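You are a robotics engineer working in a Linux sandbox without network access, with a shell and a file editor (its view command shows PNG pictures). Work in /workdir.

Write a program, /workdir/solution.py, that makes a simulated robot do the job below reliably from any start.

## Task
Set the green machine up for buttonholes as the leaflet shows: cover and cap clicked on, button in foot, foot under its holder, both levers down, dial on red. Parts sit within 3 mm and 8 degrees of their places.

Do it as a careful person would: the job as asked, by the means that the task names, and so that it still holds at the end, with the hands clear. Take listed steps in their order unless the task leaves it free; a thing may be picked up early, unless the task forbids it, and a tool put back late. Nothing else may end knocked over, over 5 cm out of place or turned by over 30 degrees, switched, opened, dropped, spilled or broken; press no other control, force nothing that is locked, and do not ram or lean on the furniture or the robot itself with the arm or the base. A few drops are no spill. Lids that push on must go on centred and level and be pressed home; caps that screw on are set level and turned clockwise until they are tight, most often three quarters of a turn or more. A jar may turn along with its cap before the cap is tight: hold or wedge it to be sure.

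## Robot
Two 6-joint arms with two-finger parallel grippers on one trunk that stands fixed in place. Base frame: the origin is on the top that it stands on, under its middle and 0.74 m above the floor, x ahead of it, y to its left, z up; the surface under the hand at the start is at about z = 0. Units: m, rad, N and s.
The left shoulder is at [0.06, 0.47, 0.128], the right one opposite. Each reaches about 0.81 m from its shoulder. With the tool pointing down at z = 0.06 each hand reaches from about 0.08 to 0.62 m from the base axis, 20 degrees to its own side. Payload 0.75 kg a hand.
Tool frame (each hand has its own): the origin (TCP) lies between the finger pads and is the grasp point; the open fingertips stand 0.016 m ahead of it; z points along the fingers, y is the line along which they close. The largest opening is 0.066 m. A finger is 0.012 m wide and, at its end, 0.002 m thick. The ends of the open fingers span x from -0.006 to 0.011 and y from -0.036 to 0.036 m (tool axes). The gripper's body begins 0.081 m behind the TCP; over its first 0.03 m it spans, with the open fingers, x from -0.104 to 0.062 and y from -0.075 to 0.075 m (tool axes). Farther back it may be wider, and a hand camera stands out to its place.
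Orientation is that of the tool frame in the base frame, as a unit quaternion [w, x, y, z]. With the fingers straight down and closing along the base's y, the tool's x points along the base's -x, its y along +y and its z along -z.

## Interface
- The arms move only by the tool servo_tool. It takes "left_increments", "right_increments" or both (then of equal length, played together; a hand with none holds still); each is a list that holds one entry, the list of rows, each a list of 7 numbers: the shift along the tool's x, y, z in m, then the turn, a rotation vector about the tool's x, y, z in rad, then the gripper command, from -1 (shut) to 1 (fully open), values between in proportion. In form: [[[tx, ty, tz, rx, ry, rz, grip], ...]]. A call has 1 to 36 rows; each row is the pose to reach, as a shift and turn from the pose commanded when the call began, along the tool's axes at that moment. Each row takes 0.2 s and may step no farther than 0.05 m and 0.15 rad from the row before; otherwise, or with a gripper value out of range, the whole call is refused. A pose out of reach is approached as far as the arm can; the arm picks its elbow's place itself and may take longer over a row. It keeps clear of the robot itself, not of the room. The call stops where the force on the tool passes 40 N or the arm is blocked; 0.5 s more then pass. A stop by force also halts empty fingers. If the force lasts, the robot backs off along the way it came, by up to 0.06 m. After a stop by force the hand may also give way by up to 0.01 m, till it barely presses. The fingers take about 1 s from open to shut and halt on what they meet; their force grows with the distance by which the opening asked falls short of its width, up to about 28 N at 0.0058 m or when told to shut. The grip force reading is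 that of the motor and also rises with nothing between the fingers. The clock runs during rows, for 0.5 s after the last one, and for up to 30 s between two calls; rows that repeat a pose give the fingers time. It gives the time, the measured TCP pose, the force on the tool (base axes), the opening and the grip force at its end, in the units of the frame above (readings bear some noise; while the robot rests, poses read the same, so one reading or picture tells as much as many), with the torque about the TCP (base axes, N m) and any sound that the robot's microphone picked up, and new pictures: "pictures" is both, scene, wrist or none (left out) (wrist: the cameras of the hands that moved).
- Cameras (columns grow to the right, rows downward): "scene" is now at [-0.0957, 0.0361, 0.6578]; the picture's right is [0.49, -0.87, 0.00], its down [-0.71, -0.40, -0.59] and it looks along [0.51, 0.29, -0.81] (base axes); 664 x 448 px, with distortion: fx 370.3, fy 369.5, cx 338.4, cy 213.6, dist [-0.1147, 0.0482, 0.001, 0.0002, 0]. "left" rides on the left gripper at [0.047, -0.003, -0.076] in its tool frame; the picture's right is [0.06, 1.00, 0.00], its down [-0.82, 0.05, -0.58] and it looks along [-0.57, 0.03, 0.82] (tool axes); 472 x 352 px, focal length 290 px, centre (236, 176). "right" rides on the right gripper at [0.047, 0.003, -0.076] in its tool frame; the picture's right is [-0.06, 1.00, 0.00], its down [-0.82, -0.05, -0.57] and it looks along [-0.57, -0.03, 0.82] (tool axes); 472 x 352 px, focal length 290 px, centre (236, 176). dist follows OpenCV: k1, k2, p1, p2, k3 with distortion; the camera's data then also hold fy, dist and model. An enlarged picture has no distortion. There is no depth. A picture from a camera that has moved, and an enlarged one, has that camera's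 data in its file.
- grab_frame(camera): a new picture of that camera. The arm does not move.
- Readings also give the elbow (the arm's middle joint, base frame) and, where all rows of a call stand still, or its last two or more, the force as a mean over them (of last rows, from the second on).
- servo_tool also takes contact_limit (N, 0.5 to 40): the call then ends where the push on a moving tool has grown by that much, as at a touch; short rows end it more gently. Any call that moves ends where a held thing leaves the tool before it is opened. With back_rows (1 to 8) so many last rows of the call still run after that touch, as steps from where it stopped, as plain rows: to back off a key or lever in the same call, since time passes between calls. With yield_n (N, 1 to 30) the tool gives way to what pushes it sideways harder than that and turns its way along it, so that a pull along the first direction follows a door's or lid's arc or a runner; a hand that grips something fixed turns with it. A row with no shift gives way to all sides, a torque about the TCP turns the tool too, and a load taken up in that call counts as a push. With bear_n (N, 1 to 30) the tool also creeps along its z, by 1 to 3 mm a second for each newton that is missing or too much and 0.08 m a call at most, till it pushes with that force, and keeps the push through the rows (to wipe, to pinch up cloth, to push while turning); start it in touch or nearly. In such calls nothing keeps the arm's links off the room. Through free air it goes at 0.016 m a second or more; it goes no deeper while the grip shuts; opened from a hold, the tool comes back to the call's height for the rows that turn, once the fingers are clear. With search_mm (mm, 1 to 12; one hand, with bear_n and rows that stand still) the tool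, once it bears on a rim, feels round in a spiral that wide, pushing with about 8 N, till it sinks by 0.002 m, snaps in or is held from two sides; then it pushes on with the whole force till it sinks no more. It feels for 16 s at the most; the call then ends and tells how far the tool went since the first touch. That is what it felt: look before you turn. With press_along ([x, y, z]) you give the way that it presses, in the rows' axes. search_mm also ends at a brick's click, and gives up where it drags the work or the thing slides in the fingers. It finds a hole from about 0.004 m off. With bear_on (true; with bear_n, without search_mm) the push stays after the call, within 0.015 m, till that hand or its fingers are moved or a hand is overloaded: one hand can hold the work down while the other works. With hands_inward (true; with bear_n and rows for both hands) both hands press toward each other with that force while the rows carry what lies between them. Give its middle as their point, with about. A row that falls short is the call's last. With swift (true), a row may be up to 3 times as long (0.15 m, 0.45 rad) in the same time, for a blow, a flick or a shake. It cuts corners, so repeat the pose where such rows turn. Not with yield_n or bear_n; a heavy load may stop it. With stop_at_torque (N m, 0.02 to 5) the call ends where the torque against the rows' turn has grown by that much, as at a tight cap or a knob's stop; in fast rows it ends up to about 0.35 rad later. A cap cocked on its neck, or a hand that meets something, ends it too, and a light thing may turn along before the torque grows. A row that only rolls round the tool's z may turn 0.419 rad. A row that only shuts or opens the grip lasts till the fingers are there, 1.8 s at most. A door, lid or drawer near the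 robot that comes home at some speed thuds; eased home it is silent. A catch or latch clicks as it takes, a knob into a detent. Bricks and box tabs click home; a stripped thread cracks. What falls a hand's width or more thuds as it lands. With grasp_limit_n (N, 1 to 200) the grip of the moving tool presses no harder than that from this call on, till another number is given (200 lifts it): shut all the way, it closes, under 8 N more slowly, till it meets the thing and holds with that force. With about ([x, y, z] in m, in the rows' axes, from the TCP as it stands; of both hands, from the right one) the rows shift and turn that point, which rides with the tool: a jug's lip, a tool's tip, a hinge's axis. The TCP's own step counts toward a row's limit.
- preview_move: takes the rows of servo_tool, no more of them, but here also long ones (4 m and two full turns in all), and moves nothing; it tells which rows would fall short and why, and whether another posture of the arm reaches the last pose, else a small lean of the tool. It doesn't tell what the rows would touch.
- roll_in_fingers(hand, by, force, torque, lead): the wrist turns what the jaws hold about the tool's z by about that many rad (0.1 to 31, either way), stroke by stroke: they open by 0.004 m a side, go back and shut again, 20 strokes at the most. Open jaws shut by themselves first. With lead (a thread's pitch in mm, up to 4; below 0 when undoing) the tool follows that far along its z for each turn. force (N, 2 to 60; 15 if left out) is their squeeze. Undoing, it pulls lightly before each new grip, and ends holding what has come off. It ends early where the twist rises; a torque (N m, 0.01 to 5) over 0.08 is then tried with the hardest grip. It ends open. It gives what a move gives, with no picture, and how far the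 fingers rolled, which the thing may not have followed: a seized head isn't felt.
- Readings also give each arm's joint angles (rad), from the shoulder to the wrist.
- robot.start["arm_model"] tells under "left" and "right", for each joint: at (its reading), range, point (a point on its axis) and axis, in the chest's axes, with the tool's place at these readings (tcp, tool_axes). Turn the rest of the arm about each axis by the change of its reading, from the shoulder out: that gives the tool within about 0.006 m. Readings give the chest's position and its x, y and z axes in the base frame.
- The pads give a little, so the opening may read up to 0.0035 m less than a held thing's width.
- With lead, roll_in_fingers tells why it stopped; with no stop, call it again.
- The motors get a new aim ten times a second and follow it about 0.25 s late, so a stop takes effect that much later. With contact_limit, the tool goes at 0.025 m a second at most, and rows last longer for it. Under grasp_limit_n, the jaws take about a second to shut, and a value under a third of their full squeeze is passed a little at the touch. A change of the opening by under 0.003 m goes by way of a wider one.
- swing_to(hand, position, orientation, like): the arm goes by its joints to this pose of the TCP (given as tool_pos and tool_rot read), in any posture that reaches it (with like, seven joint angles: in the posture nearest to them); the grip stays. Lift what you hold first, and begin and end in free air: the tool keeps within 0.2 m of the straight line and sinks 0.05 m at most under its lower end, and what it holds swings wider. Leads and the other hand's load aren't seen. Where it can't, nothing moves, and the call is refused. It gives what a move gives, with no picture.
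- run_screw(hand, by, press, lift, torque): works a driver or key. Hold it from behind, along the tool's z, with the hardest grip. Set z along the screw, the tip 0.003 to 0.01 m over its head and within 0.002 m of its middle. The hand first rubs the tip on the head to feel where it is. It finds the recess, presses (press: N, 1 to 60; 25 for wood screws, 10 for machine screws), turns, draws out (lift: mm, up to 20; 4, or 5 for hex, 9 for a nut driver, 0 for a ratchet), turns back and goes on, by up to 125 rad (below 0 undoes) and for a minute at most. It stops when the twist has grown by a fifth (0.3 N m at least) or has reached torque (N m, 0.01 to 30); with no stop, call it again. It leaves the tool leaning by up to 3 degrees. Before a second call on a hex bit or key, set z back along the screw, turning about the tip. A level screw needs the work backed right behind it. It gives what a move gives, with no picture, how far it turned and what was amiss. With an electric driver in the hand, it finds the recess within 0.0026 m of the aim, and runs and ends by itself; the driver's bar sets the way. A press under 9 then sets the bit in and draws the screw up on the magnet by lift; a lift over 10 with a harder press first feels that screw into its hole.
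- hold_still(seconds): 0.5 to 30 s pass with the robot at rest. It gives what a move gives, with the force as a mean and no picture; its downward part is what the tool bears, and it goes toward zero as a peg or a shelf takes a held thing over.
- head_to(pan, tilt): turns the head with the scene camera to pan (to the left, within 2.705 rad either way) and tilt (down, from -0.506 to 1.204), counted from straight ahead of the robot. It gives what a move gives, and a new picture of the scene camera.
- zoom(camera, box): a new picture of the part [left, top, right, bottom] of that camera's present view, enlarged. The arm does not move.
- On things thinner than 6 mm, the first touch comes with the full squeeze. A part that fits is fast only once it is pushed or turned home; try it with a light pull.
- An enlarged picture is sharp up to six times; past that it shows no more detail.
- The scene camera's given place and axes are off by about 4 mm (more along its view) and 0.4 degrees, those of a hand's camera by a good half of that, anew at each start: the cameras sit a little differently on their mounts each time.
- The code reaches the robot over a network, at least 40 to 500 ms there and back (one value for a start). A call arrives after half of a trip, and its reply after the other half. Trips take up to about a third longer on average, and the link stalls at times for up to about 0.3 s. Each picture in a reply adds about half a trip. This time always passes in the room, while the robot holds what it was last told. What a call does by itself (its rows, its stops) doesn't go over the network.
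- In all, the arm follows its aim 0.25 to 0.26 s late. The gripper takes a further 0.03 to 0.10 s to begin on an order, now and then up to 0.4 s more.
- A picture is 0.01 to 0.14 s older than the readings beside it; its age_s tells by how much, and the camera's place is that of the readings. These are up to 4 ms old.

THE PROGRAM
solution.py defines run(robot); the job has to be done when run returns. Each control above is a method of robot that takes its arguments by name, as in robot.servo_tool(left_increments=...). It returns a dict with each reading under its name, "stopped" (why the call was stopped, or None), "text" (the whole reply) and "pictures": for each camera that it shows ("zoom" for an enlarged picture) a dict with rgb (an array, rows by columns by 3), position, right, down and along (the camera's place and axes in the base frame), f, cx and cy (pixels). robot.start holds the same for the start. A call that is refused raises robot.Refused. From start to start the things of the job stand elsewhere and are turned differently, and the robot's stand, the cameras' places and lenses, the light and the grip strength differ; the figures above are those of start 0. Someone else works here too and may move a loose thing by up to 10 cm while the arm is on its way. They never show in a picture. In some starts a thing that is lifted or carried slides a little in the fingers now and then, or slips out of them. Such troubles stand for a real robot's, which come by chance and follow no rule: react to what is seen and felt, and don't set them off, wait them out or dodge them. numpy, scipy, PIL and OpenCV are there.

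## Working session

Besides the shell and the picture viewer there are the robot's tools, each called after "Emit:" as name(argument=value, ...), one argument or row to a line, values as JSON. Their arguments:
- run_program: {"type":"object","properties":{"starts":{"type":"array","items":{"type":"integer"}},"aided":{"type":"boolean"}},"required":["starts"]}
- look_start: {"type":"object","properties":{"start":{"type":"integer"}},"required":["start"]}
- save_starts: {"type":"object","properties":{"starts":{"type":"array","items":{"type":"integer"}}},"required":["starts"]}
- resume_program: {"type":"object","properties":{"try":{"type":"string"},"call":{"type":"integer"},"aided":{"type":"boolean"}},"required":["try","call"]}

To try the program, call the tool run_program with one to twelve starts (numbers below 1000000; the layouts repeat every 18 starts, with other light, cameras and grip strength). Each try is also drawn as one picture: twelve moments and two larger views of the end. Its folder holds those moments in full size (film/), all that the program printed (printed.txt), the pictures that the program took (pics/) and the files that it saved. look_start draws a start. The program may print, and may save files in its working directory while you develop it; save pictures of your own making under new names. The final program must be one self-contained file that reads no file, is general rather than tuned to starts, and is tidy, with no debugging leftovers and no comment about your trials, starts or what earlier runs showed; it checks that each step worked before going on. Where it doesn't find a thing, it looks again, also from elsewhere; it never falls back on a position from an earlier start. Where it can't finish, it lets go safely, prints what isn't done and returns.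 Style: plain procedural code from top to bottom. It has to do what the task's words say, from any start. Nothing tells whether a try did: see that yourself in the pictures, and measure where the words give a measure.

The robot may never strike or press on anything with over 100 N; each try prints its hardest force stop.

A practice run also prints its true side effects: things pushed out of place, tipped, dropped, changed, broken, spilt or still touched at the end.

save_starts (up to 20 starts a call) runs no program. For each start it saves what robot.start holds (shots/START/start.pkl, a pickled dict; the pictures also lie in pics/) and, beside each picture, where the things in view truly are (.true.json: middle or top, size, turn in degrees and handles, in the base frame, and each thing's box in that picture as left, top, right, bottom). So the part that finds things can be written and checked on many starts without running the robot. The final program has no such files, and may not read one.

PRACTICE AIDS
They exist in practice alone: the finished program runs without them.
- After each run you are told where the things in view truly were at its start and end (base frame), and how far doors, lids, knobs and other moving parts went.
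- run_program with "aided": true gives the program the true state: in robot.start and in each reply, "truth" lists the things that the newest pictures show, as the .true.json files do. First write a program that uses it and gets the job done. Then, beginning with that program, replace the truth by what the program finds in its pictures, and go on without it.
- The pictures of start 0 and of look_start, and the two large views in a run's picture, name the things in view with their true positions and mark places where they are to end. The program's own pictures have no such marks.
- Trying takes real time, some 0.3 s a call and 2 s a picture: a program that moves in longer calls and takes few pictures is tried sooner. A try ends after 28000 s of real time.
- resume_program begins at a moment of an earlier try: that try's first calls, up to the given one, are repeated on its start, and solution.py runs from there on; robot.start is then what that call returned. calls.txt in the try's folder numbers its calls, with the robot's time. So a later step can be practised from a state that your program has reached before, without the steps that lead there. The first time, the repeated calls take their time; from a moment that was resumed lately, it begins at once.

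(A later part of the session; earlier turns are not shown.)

Emit:
run_program(
  starts=[0,1,2,16],
  aided=true,
)

```text
start 0: the program ran to its end; ended at 358 s after 148 calls; force stops 0; side effects: gm cap is still touched; picture: runs/016_start0/film.png
truly, at the start (base frame, m): black bobbin basket middle [0.07, 0.141, 0.007], turned -141.0 degrees; plastic bobbin middle [0.296, 0.265, 0.006], turned 155.0 degrees; yellow buttonhole cam middle [0.256, 0.112, 0.008], turned -82.0 degrees; long spool spindle middle [0.238, 0.234, 0.045], turned 180.0 degrees; red felt washer middle [0.363, 0.36, 0.016], turned -81.0 degrees; silk reel middle [0.35, 0.494, 0.027], turned 57.0 degrees; grey sliding foot middle [0.218, 0.332, 0.005], turned 21.0 degrees; coat button middle [0.373, 0.299, 0.017], turned -81.0 degrees; smoked well cover middle [0.366, 0.203, 0.006], turned 17.0 degrees; reel cap middle [0.171, 0.206, 0.008], turned 29.0 degrees; green pattern dial middle [0.285, -0.162, 0.156], turned to -60.0 degrees (shut -60.0, open 60.0); small parts rest middle [0.363, 0.36, 0.01], turned -81.0 degrees; red trip lever middle [0.383, 0.057, 0.132], slid to 0.0 (shut 0.0, open 0.036); spare machine foot holder middle [0.353, 0.032, 0.114], slid to 0.0 (shut 0.0, open 0.009); buttonhole leaflet middle [0.577, 0.299, 0.133], turned -91.0 degrees; cream lifter lever middle [0.326, -0.038, 0.153], turned to 0.0 degrees (shut 0.0, open 55.0)
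truly, at the end (base frame, m): black bobbin basket middle [0.07, 0.141, 0.007], turned -141.0 degrees; plastic bobbin middle [0.296, 0.265, 0.006], turned 155.0 degrees; yellow buttonhole cam middle [0.349, -0.065, 0.245], turned -90.0 degrees; long spool spindle middle [0.197, -0.037, 0.045], turned 179.0 degrees; red felt washer middle [0.363, 0.36, 0.016], turned -81.0 degrees; silk reel middle [0.349, -0.154, 0.263], turned -166.0 degrees; grey sliding foot middle [0.218, 0.332, 0.005], turned 21.0 degrees; coat button middle [0.373, 0.299, 0.017], turned -81.0 degrees; smoked well cover middle [0.366, 0.203, 0.006], turned 17.0 degrees; reel cap middle [0.335, -0.176, 0.339], turned -2.0 degrees; green pattern dial middle [0.285, -0.162, 0.156], turned to -60.0 degrees (shut -60.0, open 60.0); cream lifter lever middle [0.326, -0.038, 0.153], turned to 0.0 degrees (shut 0.0, open 55.0); spare machine foot holder middle [0.353, 0.032, 0.114], slid to 0.0 (shut 0.0, open 0.009); red trip lever middle [0.383, 0.057, 0.132], slid to 0.0 (shut 0.0, open 0.036); small parts rest middle [0.363, 0.36, 0.01], turned -81.0 degrees; buttonhole leaflet middle [0.577, 0.299, 0.133], turned -91.0 degrees
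truly, parts that move: green pattern dial turns from -60 (shut) to 60 (open) degrees: -60 at the start, -60 to -60 on the way, -60 at the end; red trip lever slides from 0 (shut) to 36 (open) mm: 0 at the start, 0 to 0 on the way, 0 at the end; spare machine foot holder slides from 0 (shut) to 9 (open) mm: 0 at the start, 0 to 0 on the way, 0 at the end; cream lifter lever turns from 0 (shut) to 55 (open) degrees: 0 at the start, 0 to 0 on the way, 0 at the end
 0.1] lag [  9.1   6.7   2.3 -13.1  -1.    1.6]
  down [ 2.4  2.4 55.8] [ 1.5 -0.2  0.2] lag [  6.3 -15.6   5.3 -10.   -3.8  -0.7]
  home [-3.9  4.  -4.1] [ 0.1 -0.3  0.6] lag [ 3.4 11.2 -0.1 -2.4 -0.7 -2.6]
  #27 feel 0.81 gap 28.8 d [ 0. -0.  0.] [0.  0.1 0. ] at [ 338.2 -148.7  244.5] yaw135 tilt0.3 truth [ 347. -155.] z247 yaw-76 tilt1
  #27 sight machine 0.89 tool [-0.2 -0.4  0.1] 0.0 
  seen [-4.   3.6 -3.9] [ 0.1 -0.3  0.7] lag [ 3.4 11.2 -0.1 -2.4 -0.7 -2.6]
  #28 sight machine 0.50 tool [-0.   0.3  0.3] 0.2 
  end truth [ 347. -155.] z236 yaw-75 tilt0 seat [ 342.  -152.7  248.6]
== cap
  #29 sight cap 0.80 tool [ 2.7 -0.5 -0.9] 0.3 at [163.9 212.2   0. ] 0 truth [171. 206.] z0 yaw119 tilt0
  #30 sight cap 0.80 tool [ 0.1 -0.  -0.3] 0.0 at [163.7 211.9   0. ] 0 truth [171. 206.] z0 yaw119 tilt0
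  #31 feel 0.83 gap 14.9 d [ 0.7 -0.1  0.1] [ 0.  -0.1  0. ] at [163.8 211.6  32.7] yaw-0 tilt0.4 truth [171. 206.] z33 yaw119 tilt0
  #32 feel 0.64 gap 14.9 d [-0.  -0.1 -0. ] [ 0.  -0.1  0. ] at [ 304.7 -170.4  334.6] yaw-30 tilt0.2 truth [ 312. -176.] z336 yaw89 tilt0
  #32 sight machine 0.53 tool [-0.5  0.9  1.2] 0.4 
  #33 feel 0.71 gap 14.9 d [0.  0.1 0.1] [-0. -0. -0.] at [ 341.7 -153.1  319. ] yaw-30 tilt0.2 truth [ 350. -160.] z319 yaw88 tilt0
  #33 sight machine 0.77 tool [ 0.3  0.1 -0.6] 0.0 
  over [-1.1 -1.9 13.8] [-0.5  0.3  0.1] lag [ 7.4  9.1 -1.4 -9.5  8.4 -0.3]
  down [3.1 1.9 4. ] [-1.5  0.4  0. ] lag [  4.4 -19.    1.2  -9.5  -0.7   0.2]
  home [-2.8  1.8 -4. ] [-0.1  0.   0.3] lag [ 6.6 10.6 -4.1 -9.3  7.6  3.6]
  #34 feel 0.76 gap 14.9 d [-0. -0.  0.] [0. 0. 0.] at [ 339.2 -150.9  298.5] yaw-30 tilt0.1 truth [ 347. -158.] z299 yaw88 tilt0
  #34 sight machine 0.63 tool [-0.1 -0.2 -0.3] 0.0 
  seen [-2.9  1.6 -4.4] [-0.1  0.   0.3] lag [ 6.6 10.6 -4.1 -9.3  7.6  3.6]
  press 0.006 [ 0.6 -0.2 -9.4] [-0.1 -0.1 -0.2] lag [ 11.1 -15.9   2.3 -14.5   0.4   9.3]
  press 0.012 [ -0.1  -1.1 -13.1] [ 0.1 -0.  -0.1] lag [  9.3   6.6   0.6 -10.4   3.1   4.4]
  press 0.018 [  1.8   0.5 -13.3] [ 1.  -0.7  0.2] lag [ -0.9 -24.6  -8.6 -16.9  -4.2  -1.3]
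  press 0.026 [  2.9   0.7 -13.6] [ 2.3 -0.7  0.1] lag [  9.4 -34.8 -18.2 -18.7  -8.1   0.7]
  #35 feel 0.68 gap 14.9 d [-2.  -0.  -1.3] [-0.  -9.8 -0. ] at [ 342.9 -153.1  289. ] yaw-31 tilt7.5 truth [ 353. -159.] z290 yaw88 tilt1
  #35 sight machine 0.58 tool [-0.2  0.1  0.1] 0.1 
  #36 sight machine 0.67 tool [-0.   0.1 -0. ] 0.0 
  end truth [ 335. -176.] z327 yaw88 tilt16 seat [ 342.  -152.7  302.6]

start 1: the program ran to its end; ended at 190 s after 53 calls; force stops 1, the hardest at 50 N; side effects: gm rack is still touched; picture: runs/016_start1/film.png
truly, at the start (base frame, m): black bobbin basket middle [0.193, 0.361, 0.007], turned 178.0 degrees; plastic bobbin middle [0.31, 0.367, 0.006], turned -82.0 degrees; yellow buttonhole cam middle [0.302, 0.254, 0.008], turned 43.0 degrees; long spool spindle middle [0.18, 0.309, 0.045], turned -79.0 degrees; red felt washer middle [0.41, 0.329, 0.016], turned -81.0 degrees; silk reel middle [0.373, 0.181, 0.027], turned 33.0 degrees; grey sliding foot middle [0.155, 0.071, 0.005], turned 171.0 degrees; coat button middle [0.419, 0.268, 0.017], turned -81.0 degrees; smoked well cover middle [0.258, 0.126, 0.006], turned -71.0 degrees; reel cap middle [0.122, 0.206, 0.008], turned -179.0 degrees; green pattern dial middle [0.285, -0.162, 0.156], turned to -60.0 degrees (shut -60.0, open 60.0); red trip lever middle [0.383, 0.057, 0.132], slid to 0.0 (shut 0.0, open 0.036); spare machine foot holder middle [0.353, 0.032, 0.114], slid to 0.0 (shut 0.0, open 0.009); small parts rest middle [0.41, 0.329, 0.01], turned -81.0 degrees; buttonhole leaflet middle [0.559, 0.307, 0.133], turned -91.0 degrees; cream lifter lever middle [0.326, -0.038, 0.153], turned to 0.0 degrees (shut 0.0, open 55.0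)
truly, at the end (base frame, m): black bobbin basket middle [0.193, 0.361, 0.007], turned 178.0 degrees; plastic bobbin middle [0.31, 0.367, 0.006], turned -82.0 degrees; yellow buttonhole cam middle [0.349, -0.064, 0.245], turned -87.0 degrees; long spool spindle middle [0.18, 0.309, 0.045], turned -79.0 degrees; red felt washer middle [0.368, 0.265, 0.016], turned -87.0 degrees; silk reel middle [0.369, 0.158, 0.027], turned 39.0 degrees; grey sliding foot middle [0.155, 0.071, 0.005], turned 171.0 degrees; coat button middle [0.374, 0.206, 0.017], turned -90.0 degrees; smoked well cover middle [0.258, 0.126, 0.006], turned -71.0 degrees; reel cap middle [0.122, 0.206, 0.008], turned -179.0 degrees; small parts rest middle [0.373, 0.267, 0.01], turned -92.0 degrees; buttonhole leaflet middle [0.56, 0.307, 0.133], turned -91.0 degrees; red trip lever middle [0.383, 0.057, 0.132], slid to 0.0 (shut 0.0, open 0.036); spare machine foot holder middle [0.353, 0.032, 0.114], slid to 0.0 (shut 0.0, open 0.009); cream lifter lever middle [0.326, -0.038, 0.153], turned to 0.0 degrees (shut 0.0, open 55.0); green pattern dial middle [0.285, -0.162, 0.156], turned to -60.0 degrees (shut -60.0, open 60.0)
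truly, parts that move: green pattern dial turns from -60 (shut) to 60 (open) degrees: -60 at the start, -60 to -60 on the way, -60 at the end; red trip lever slides from 0 (shut) to 36 (open) mm: 0 at the start, 0 to 0 on the way, 0 at the end; spare machine foot holder slides from 0 (shut) to 9 (open) mm: 0 at the start, 0 to 0 on the way, 0 at the end; cream lifter lever turns from 0 (shut) to 55 (open) degrees: 0 at the start, 0 to 0 on the way, 0 at the end
found [] [297.3  35.4   0. ] [ 0.   0.  -0.1]
  #0 sight machine 0.53 tool [-6.   5.9 -7.4] 1.8 
  #1 sight machine 0.87 tool [-0.2  1.3  7.9] 2.7 
  #2 sight machine 0.83 tool [-0.6  1.2 -2.5] 0.5 
  #3 sight machine 0.84 tool [-2.8  9.4 -3.1] 1.3 
  #4 sight machine 0.58 tool [-2.5 -1.4  2. ] 2.1 
  #5 sight machine 0.80 tool [-6.9 -1.7  2.5] 1.8 
== cam
  #6 sight cam 0.82 tool [-0.4 -0.6 -0.8] 0.2 at [296.3 257.    0. ] 134 truth [302. 254.] z0 yaw133 tilt0
  #7 sight cam 0.79 tool [-0.1 -0.1  0. ] 0.0 at [296.3 257.1   0. ] 133 truth [302. 254.] z0 yaw133 tilt0
  #8 feel 0.81 gap 34.8 d [-0.2  0.  -0.6] [-0.2 -0.   0. ] at [296.1 256.   30. ] yaw133 tilt0.3 truth [302. 252.] z30 yaw133 tilt0
  #9 feel 0.76 gap 34.8 d [ 0.1 -0.  -0.3] [-0.5 -0.6  0.4] at [326.9  -7.7 264.4] yaw-1 tilt1.2 truth [335. -10.] z264 yaw0 tilt1
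  #9 sight machine 0.71 tool [ 1.2  2.3 -0. ] 0.3 
  #10 feel 0.77 gap 34.8 d [-0.  0. -0.] [-0.2 -0.2  0.1] at [344.9 -60.5 249.5] yaw0 tilt0.2 truth [352. -65.] z249 yaw1 tilt1
  #10 sight machine 0.67 tool [ 0.5 -0.2 -0.3] 0.0 
  over [-0.5  0.8 11.7] [ 0.2 -0.1 -0.3] lag [ 1.9 10.8 -4.   1.4  0.7  0.4]
  down [ 1.  -0.1  5.1] [ 0.8 -0.2 -0.2] lag [  0.5 -19.9  -0.6   9.4  -4.1  -0.2]
  home [0.1 0.1 0.6] [-0.2 -0.  -0. ] lag [ -3.2  10.9 -15.3  10.5   9.2  -0.2]
  #11 feel 0.79 gap 34.8 d [ 0.   0.  -0.2] [-0.  -0.4  0. ] at [342.3 -60.6 237.6] yaw-0 tilt0.2 truth [349. -65.] z237 yaw1 tilt1
  #11 sight machine 0.60 tool [-0.1 -0.1  0.3] 0.0 
  seen [0.  0.1 1.1] [ 0.2  0.1 -0. ] lag [ -3.2  10.9 -15.3  10.5   9.2  -0.2]
  #12 sight machine 0.61 tool [-0.3 -0.4  0.5] 0.1 
  end truth [349. -64.] z237 yaw3 tilt0 seat [342.2 -60.8 236.8]
== spindle
TROUBLE the left arm fell short of its goal
== felt
TROUBLE the left arm fell short of its goal
== reel
TROUBLE the left arm fell short of its goal
== cap
    ! stops so far: 1, the hardest at 50 N | stopped in row 3 (left hand): the force on the tool passed its limit at 50 N (the readings are from after the stop); the commanded pose is now the measured one
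TROUBLE the left arm met something on its way

start 2: the program ran to its end; ended at 357 s after 145 calls; force stops 0; side effects: none; picture: runs/016_start2/film.png
truly, at the start (base frame, m): black bobbin basket middle [0.12, 0.209, 0.007], turned 71.0 degrees; plastic bobbin middle [0.24, 0.442, 0.006], turned -12.0 degrees; yellow buttonhole cam middle [0.232, 0.363, 0.008], turned 46.0 degrees; long spool spindle middle [0.383, 0.414, 0.045], turned 86.0 degrees; red felt washer middle [0.376, 0.283, 0.016], turned -93.0 degrees; silk reel middle [0.307, 0.212, 0.027], turned -157.0 degrees; grey sliding foot middle [0.243, 0.082, 0.005], turned -166.0 degrees; coat button middle [0.374, 0.222, 0.017], turned -93.0 degrees; smoked well cover middle [0.232, 0.231, 0.006], turned -158.0 degrees; reel cap middle [0.311, 0.266, 0.008], turned 102.0 degrees; green pattern dial middle [0.285, -0.162, 0.156], turned to -60.0 degrees (shut -60.0, open 60.0); red trip lever middle [0.383, 0.057, 0.132], slid to 0.0 (shut 0.0, open 0.036); small parts rest middle [0.376, 0.283, 0.01], turned -93.0 degrees; spare machine foot holder middle [0.353, 0.032, 0.114], slid to 0.0 (shut 0.0, open 0.009); buttonhole leaflet middle [0.571, 0.312, 0.133], turned -90.0 degrees; cream lifter lever middle [0.326, -0.038, 0.153], turned to 0.0 degrees (shut 0.0, open 55.0)
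truly, at the end (base frame, m): black bobbin basket middle [0.12, 0.209, 0.007], turned 71.0 degrees; plastic bobbin middle [0.24, 0.442, 0.006], turned -12.0 degrees; yellow buttonhole cam middle [0.232, 0.363, 0.008], turned 46.0 degrees; long spool spindle middle [0.383, 0.414, 0.045], turned 86.0 degrees; red felt washer middle [0.377, 0.283, 0.016], turned -94.0 degrees; silk reel middle [0.307, 0.212, 0.027], turned -157.0 degrees; grey sliding foot middle [0.243, 0.082, 0.005], turned -166.0 degrees; coat button middle [0.426, 0.033, 0.003], turned 19.0 degrees; smoked well cover middle [0.304, 0.031, 0.075], turned -90.0 degrees; reel cap middle [0.311, 0.266, 0.008], turned 102.0 degrees; green pattern dial middle [0.285, -0.162, 0.156], turned to 60.0 degrees (shut -60.0, open 60.0); cream lifter lever middle [0.326, -0.029, 0.132], turned to 55.0 degrees (shut 0.0, open 55.0); spare machine foot holder middle [0.353, 0.032, 0.105], slid to 0.009 (shut 0.0, open 0.009); red trip lever middle [0.383, 0.057, 0.096], slid to 0.036 (shut 0.0, open 0.036); small parts rest middle [0.377, 0.283, 0.01], turned -94.0 degrees; buttonhole leaflet middle [0.571, 0.312, 0.133], turned -90.0 degrees
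truly, parts that move: green pattern dial turns from -60 (shut) to 60 (open) degrees: -60 at the start, -60 to 60 on the way, 60 at the end; red trip lever slides from 0 (shut) to 36 (open) mm: 0 at the start, 0 to 36 on the way, 36 at the end; spare machine foot holder slides from 0 (shut) to 9 (open) mm: 0 at the start, 0 to 9 on the way, 9 at the end; cream lifter lever turns from 0 (shut) to 55 (open) degrees: 0 at the start, 0 to 55 on the way, 55 at the end
feel 0.76 gap 18.4 d [ 0.1 -0.1 -0.2] [-0.   0.1  0. ] at [425.7  31.6  81.8] yaw-163 tilt0.2 truth [426.  32.] z82 yaw107 tilt1
  #26 sight machine 0.74 tool [-0.2  0.  -0.5] 0.1 
  over [ 0.1 -0.2  6. ] [-0.1 -0.2 -0.2] lag [  3.8  -9.9 -22.1   0.5  12.5  -8.3]
  down [-0.2  0.   2.8] [-0.2 -0.1 -0.3] lag [  3.  -13.5 -12.1   1.8   3.6  -2.2]
  #27 feel 0.77 gap 18.4 d [ 0.1 -0.  -0.2] [-0.   0.1  0. ] at [425.1  31.8  78.3] yaw-163 tilt0.2 truth [426.  32.] z79 yaw107 tilt1
  #27 sight machine 0.76 tool [0. 0. 0.] 0.0 
  seen [-0.2  0.   3. ] [-0.1 -0.1 -0.3] lag [  3.  -13.5 -12.1   1.8   3.6  -2.2]
  #28 sight machine 0.76 tool [-0.2 -0.   0.1] 0.1 
  end truth [426.  33.] z0 yaw109 tilt0 seat [425.4  31.8  75.3]
== trip
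  #29 sight machine 0.80 tool [ 0.7 -0.3  0.3] 0.2 
  #29 control trip met 0.59 share -0.010194591196938003 truth 0.0
  #30 sight machine 0.72 tool [ 0.1  0.2 -0.4] 0.0 
  #30 control trip met 0.49 share -0.00407876748710565 truth 0.0
   lag [  1.9 -15.8   4.9   7.3   6.   -7.4] gap 0.0
  #31 sight machine 0.72 tool [-0.3  0.2  0.6] 0.2 
  #31 control trip met 0.62 share 0.8533643530646842 truth 0.036
   lag [  1.8 -25.2 -14.4   4.6   6.6  -9.6] gap 0.0
  #32 sight machine 0.80 tool [-0.  -0.1  0.3] 0.1 
  #32 control trip met 0.74 share 0.9551944004983204 truth 0.036
  #33 sight machine 0.81 tool [-0.1  0.2 -0.2] 0.0 
  #33 control trip met 0.64 share 0.9537825259363116 truth 0.036
  #34 sight machine 0.75 tool [0.1 0.  0.2] 0.1 
  #34 control trip met 0.65 share 0.9456916059338779 truth 0.036
   lag [  4.3 -15.2   1.7  12.5  14.   -9.4] gap 0.0
  #35 sight machine 0.75 tool [-0.2 -0.2  0.3] 0.0 
  #35 control trip met 0.58 share 0.9468008939323959 truth 0.036
   lag [  2.6 -32.2 -20.3   4.7  12.  -10.8] gap 0.0
  #36 sight machine 0.79 tool [-0.2  0.4 -0.6] 0.1 
  #36 control trip met 0.77 share 0.9929446619142117 truth 0.036
== dial
  #37 sight machine 0.94 tool [ 0.4 -0.4 -0.2] 0.0 
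  #37 control dial met 0.64 share -0.0035331323686895195 truth -60.0
  #38 sight machine 0.96 tool [ 0.  -0.3  0.9] 0.1 
  #38 control dial met 0.56 share 0.005120191393604756 truth -60.0
   lag [-2.1 -6.2  5.6 -6.5  7.4  3.6] gap 0.0237
    ! heard: click, click, click
  #39 sight machine 0.59 tool [-0.7  0.4 -0.3] 0.3 
  #39 control dial met 0.60 share 0.9939729721987536 truth 60.0
   lag [ -2.   -2.1   3.9  -4.9  -0.7 -42.3] gap 0.0099
  #40 sight machine 0.67 tool [ 0.4 -0.2 -0. ] 0.1 
  #40 control dial met 0.73 share 1.006310698179526 truth 60.0

start 16: the program ran to its end; ended at 371 s after 147 calls; force stops 0; side effects: none; picture: runs/016_start16/film.png
truly, at the start (base frame, m): black bobbin basket middle [0.245, 0.124, 0.007], turned 70.0 degrees; plastic bobbin middle [0.348, 0.215, 0.006], turned -46.0 degrees; yellow buttonhole cam middle [0.08, 0.19, 0.008], turned -3.0 degrees; long spool spindle middle [0.281, 0.392, 0.045], turned -23.0 degrees; red felt washer middle [0.432, 0.317, 0.016], turned -90.0 degrees; silk reel middle [0.199, 0.046, 0.027], turned 84.0 degrees; grey sliding foot middle [0.184, 0.437, 0.005], turned -8.0 degrees; coat button middle [0.432, 0.254, 0.017], turned -90.0 degrees; smoked well cover middle [0.156, 0.19, 0.006], turned -83.0 degrees; reel cap middle [0.183, -0.018, 0.008], turned 8.0 degrees; green pattern dial middle [0.335, -0.162, 0.156], turned to -60.0 degrees (shut -60.0, open 60.0); small parts rest middle [0.432, 0.317, 0.01], turned -90.0 degrees; red trip lever middle [0.433, 0.057, 0.132], slid to 0.0 (shut 0.0, open 0.036); spare machine foot holder middle [0.403, 0.032, 0.114], slid to 0.0 (shut 0.0, open 0.009); buttonhole leaflet middle [0.6, 0.285, 0.133], turned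 -98.0 degrees
truly, at the end (base frame, m): black bobbin basket middle [0.245, 0.124, 0.007], turned 70.0 degrees; plastic bobbin middle [0.348, 0.215, 0.006], turned -46.0 degrees; yellow buttonhole cam middle [0.08, 0.19, 0.008], turned -3.0 degrees; long spool spindle middle [0.281, 0.392, 0.045], turned -23.0 degrees; red felt washer middle [0.432, 0.316, 0.016], turned -90.0 degrees; silk reel middle [0.199, 0.046, 0.027], turned 84.0 degrees; grey sliding foot middle [0.184, 0.437, 0.005], turned -8.0 degrees; coat button middle [0.475, 0.039, 0.003], turned 100.0 degrees; smoked well cover middle [0.354, 0.032, 0.076], turned -90.0 degrees; reel cap middle [0.183, -0.018, 0.008], turned 8.0 degrees; green pattern dial middle [0.335, -0.162, 0.156], turned to 60.0 degrees (shut -60.0, open 60.0); cream lifter lever middle [0.376, -0.029, 0.132], turned to 55.0 degrees (shut 0.0, open 55.0); spare machine foot holder middle [0.403, 0.032, 0.105], slid to 0.009 (shut 0.0, open 0.009); red trip lever middle [0.433, 0.057, 0.096], slid to 0.036 (shut 0.0, open 0.036); small parts rest middle [0.432, 0.316, 0.01], turned -90.0 degrees
truly, parts that move: green pattern dial turns from -60 (shut) to 60 (open) degrees: -60 at the start, -60 to 60 on the way, 60 at the end; red trip lever slides from 0 (shut) to 36 (open) mm: 0 at the start, 0 to 36 on the way, 36 at the end; spare machine foot holder slides from 0 (shut) to 9 (open) mm: 0 at the start, 0 to 9 on the way, 9 at the end; cream lifter lever turns from 0 (shut) to 55 (open) degrees: 0 at the start, 0 to 55 on the way, 55 at the end
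-2.4] gap 0.0
  #27 sight machine 0.81 tool [-0.4 -0.1  0. ] 0.0 
  #27 control trip met 0.62 share 0.9572212876243029 truth 0.036
  #28 sight machine 0.80 tool [ 0.1 -0.   0.1] 0.1 
  #28 control trip met 0.59 share 0.9566603844628624 truth 0.036
  #29 sight machine 0.72 tool [ 0.3  0.1 -0.2] 0.1 
  #29 control trip met 0.67 share 0.9498028293584091 truth 0.036
   lag [  6.3 -13.5   0.8  16.    9.8 -15.6] gap 0.0
  #30 sight machine 0.74 tool [-0.1 -0.   0. ] 0.0 
  #30 control trip met 0.64 share 0.9518156751881678 truth 0.036
   lag [  5.2 -30.3 -17.5   1.2   9.  -10.2] gap 0.0
  #31 sight machine 0.81 tool [-0.4 -0.1 -0. ] 0.1 
  #31 control trip met 0.57 share 0.9562980367676182 truth 0.036
  #32 sight machine 0.80 tool [0. 0. 0.] 0.0 
  #32 control trip met 0.55 share 0.9578376426698624 truth 0.036
  #33 sight machine 0.74 tool [ 0.2 -0.2  0.1] 0.1 
  #33 control trip met 0.65 share 0.9513181433982117 truth 0.036
   lag [  6.  -13.4   3.7   8.6   6.5  -6.7] gap 0.0
  #34 sight machine 0.74 tool [ 0.1  0.3 -0.2] 0.0 
  #34 control trip met 0.57 share 0.95359100001259 truth 0.036
   lag [  5.5 -43.7 -25.   -0.1  10.8 -14.6] gap 0.0
  #35 sight machine 0.80 tool [-0.3 -0.1 -0. ] 0.0 
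  #35 control trip met 0.57 share 0.9583588316662947 truth 0.036
  #36 sight machine 0.81 tool [-0.2 -0.2  0.2] 0.1 
  #36 control trip met 0.59 share 0.9561036577308064 truth 0.036
  #37 sight machine 0.72 tool [ 0.4  0.2 -0.3] 0.1 
  #37 control trip met 0.62 share 0.9529867589162265 truth 0.036
   lag [  3.3 -14.3   2.6  14.8   6.8  -7.5] gap 0.0
  #38 sight machine 0.76 tool [0.1 0.1 0.1] 0.0 
  #38 control trip met 0.53 share 0.19923672459296068 truth 0.036
   lag [  4.2 -48.9 -24.1  -7.1  10.5  -7.7] gap 0.0
  #39 sight machine 0.80 tool [-0.5 -0.1  0. ] 0.1 
  #39 control trip met 0.61 share 0.957804042619331 truth 0.036
TROUBLE the trip did not reach its end
== dial
  #40 sight machine 0.94 tool [-1.   1.3  0.5] 0.5 
  #40 control dial met 0.58 share 0.00026386740968278383 truth -60.0
  #41 sight machine 0.97 tool [-0.1 -0.   0.3] 0.0 
  #41 control dial met 0.53 share 0.003988791414879014 truth -60.0
   lag [-0.2 -5.5  5.5 -4.1 11.2  1.4] gap 0.0236
    ! heard: click, click, click
  #42 sight machine 0.56 tool [-1.1  0.7 -0.3] 0.5 
  #42 control dial met 0.55 share 0.9966631583691373 truth 60.0
   lag [ -2.    2.2  -4.3  -9.8   7.  -46.2] gap 0.0099
  #43 sight machine 0.65 tool [ 0.5 -0.4 -0. ] 0.1 
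  #43 control dial met 0.68 share 1.0053856410026798 truth 60.0
```

```bash
cd /workdir; pgrep -a python; ls; ls src dev runs; wc -l src/* dev/t.py dev/base3.py; cat /tmp/a.txt
```

```text
dev
mk.sh
pics
runs
shots
solution.py
src
start0
dev:
an1.py
an2.py
an3.py
an4.py
an5.py
an6.py
an7.py
ba0.py
base.py
base2.py
base3.py
calib.py
cam2.py
cams0.pkl
col.py
dv.py
fake.py
fing.py
foot.py
foot2.py
io_.py
lf.py
mach.pkl
mach.py
mach2.pkl
mach2.py
mach3.pkl
mach3.py
mach4.pkl
mach4.py
mont.py
near.py
o1.py
o2.py
o3.py
parts.py
pl.py
scenecams.pkl
sv.py
t.py
tiles.py
tr.py
tri.py
v1.py
v2.py
vw.py
w2.py
why.py

runs:
002_start0
003_start0
004_start1
005_start5
005_start6
006_start0
006_start13
007_start0
007_start13
008_start15
008_start4
009_start0
009_start1
009_start12
009_start15
009_start16
009_start17
009_start2
009_start3
009_start5
009_start6
009_start7
009_start8
010_start0
010_start13
010_start16
010_start5
011_start13
012_start13
013_start13
014_start13
015_start0
015_start2
015_start3
016_start0
016_start1
016_start16
016_start2

src:
a_geom.py
b_edges.py
c_kin.py
d_parts.py
e_machine.py
f_survey.py
g_bulk.py
h_move.py
i_look.py
j_plan.py
k_hands.py
l_controls.py
   62 src/a_geom.py
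  311 src/b_edges.py
   41 src/c_kin.py
   70 src/d_parts.py
   44 src/e_machine.py
  163 src/f_survey.py
  109 src/g_bulk.py
  289 src/h_move.py
  117 src/i_look.py
  133 src/j_plan.py
  203 src/k_hands.py
   91 src/l_controls.py
   32 dev/t.py
   52 dev/base3.py
 1717 total
0 0.75 [271.31 269.3    0.  ] [ 0.    0.   -0.35] [-1.93  2.37  0.  ] [-0.    0.    0.65]
1 0.73 [254.4  274.76   0.  ] [-0.    0.   -0.51] [-0.8  -0.16  0.  ] [-0.    0.    0.49]
2 0.81 [267.87 280.32   0.  ] [-0.    0.    0.03] [0.67 0.42 0.  ] [-0.    0.    0.03]
3 0.6 [220.06 215.26   0.  ] [0.   0.   4.44] [-9.09  1.    0.  ] [0.   0.   0.44]
5 0.78 [257.95 273.16   0.  ] [-0.   -0.    1.31] 
6 0.87 [240.36 164.11   0.  ] [-0.    0.    5.77] [1.49 3.07 0.  ] [-0.    0.   -0.23]
7 0.78 [264.29 263.61   0.  ] [ 0.   0.  -1.7] [-7.94  1.57  0.  ] [-0.   0.  -0.7]
8 0.8 [253.01 259.76   0.  ] [ 0.   -0.    2.23] [-3.19  0.03  0.  ] [-0.   -0.   -0.77]
12 0.81 [268.35 281.12   0.  ] [-0.    0.    0.21] [1.15 1.22 0.  ] [-0.    0.    0.21]
15 0.71 [278.91 272.94   0.  ] [-0.    0.    0.07] [-0.29  1.04  0.  ] [-0.    0.    0.07]
16 0.81 [245.91 253.25   0.  ] [ 0.   -0.   -7.54] [-0.33  0.3   0.  ] [ 0.   -0.    0.46]
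17 0.86 [272.24 277.23   0.  ] [-0.    0.   -0.77] 
```

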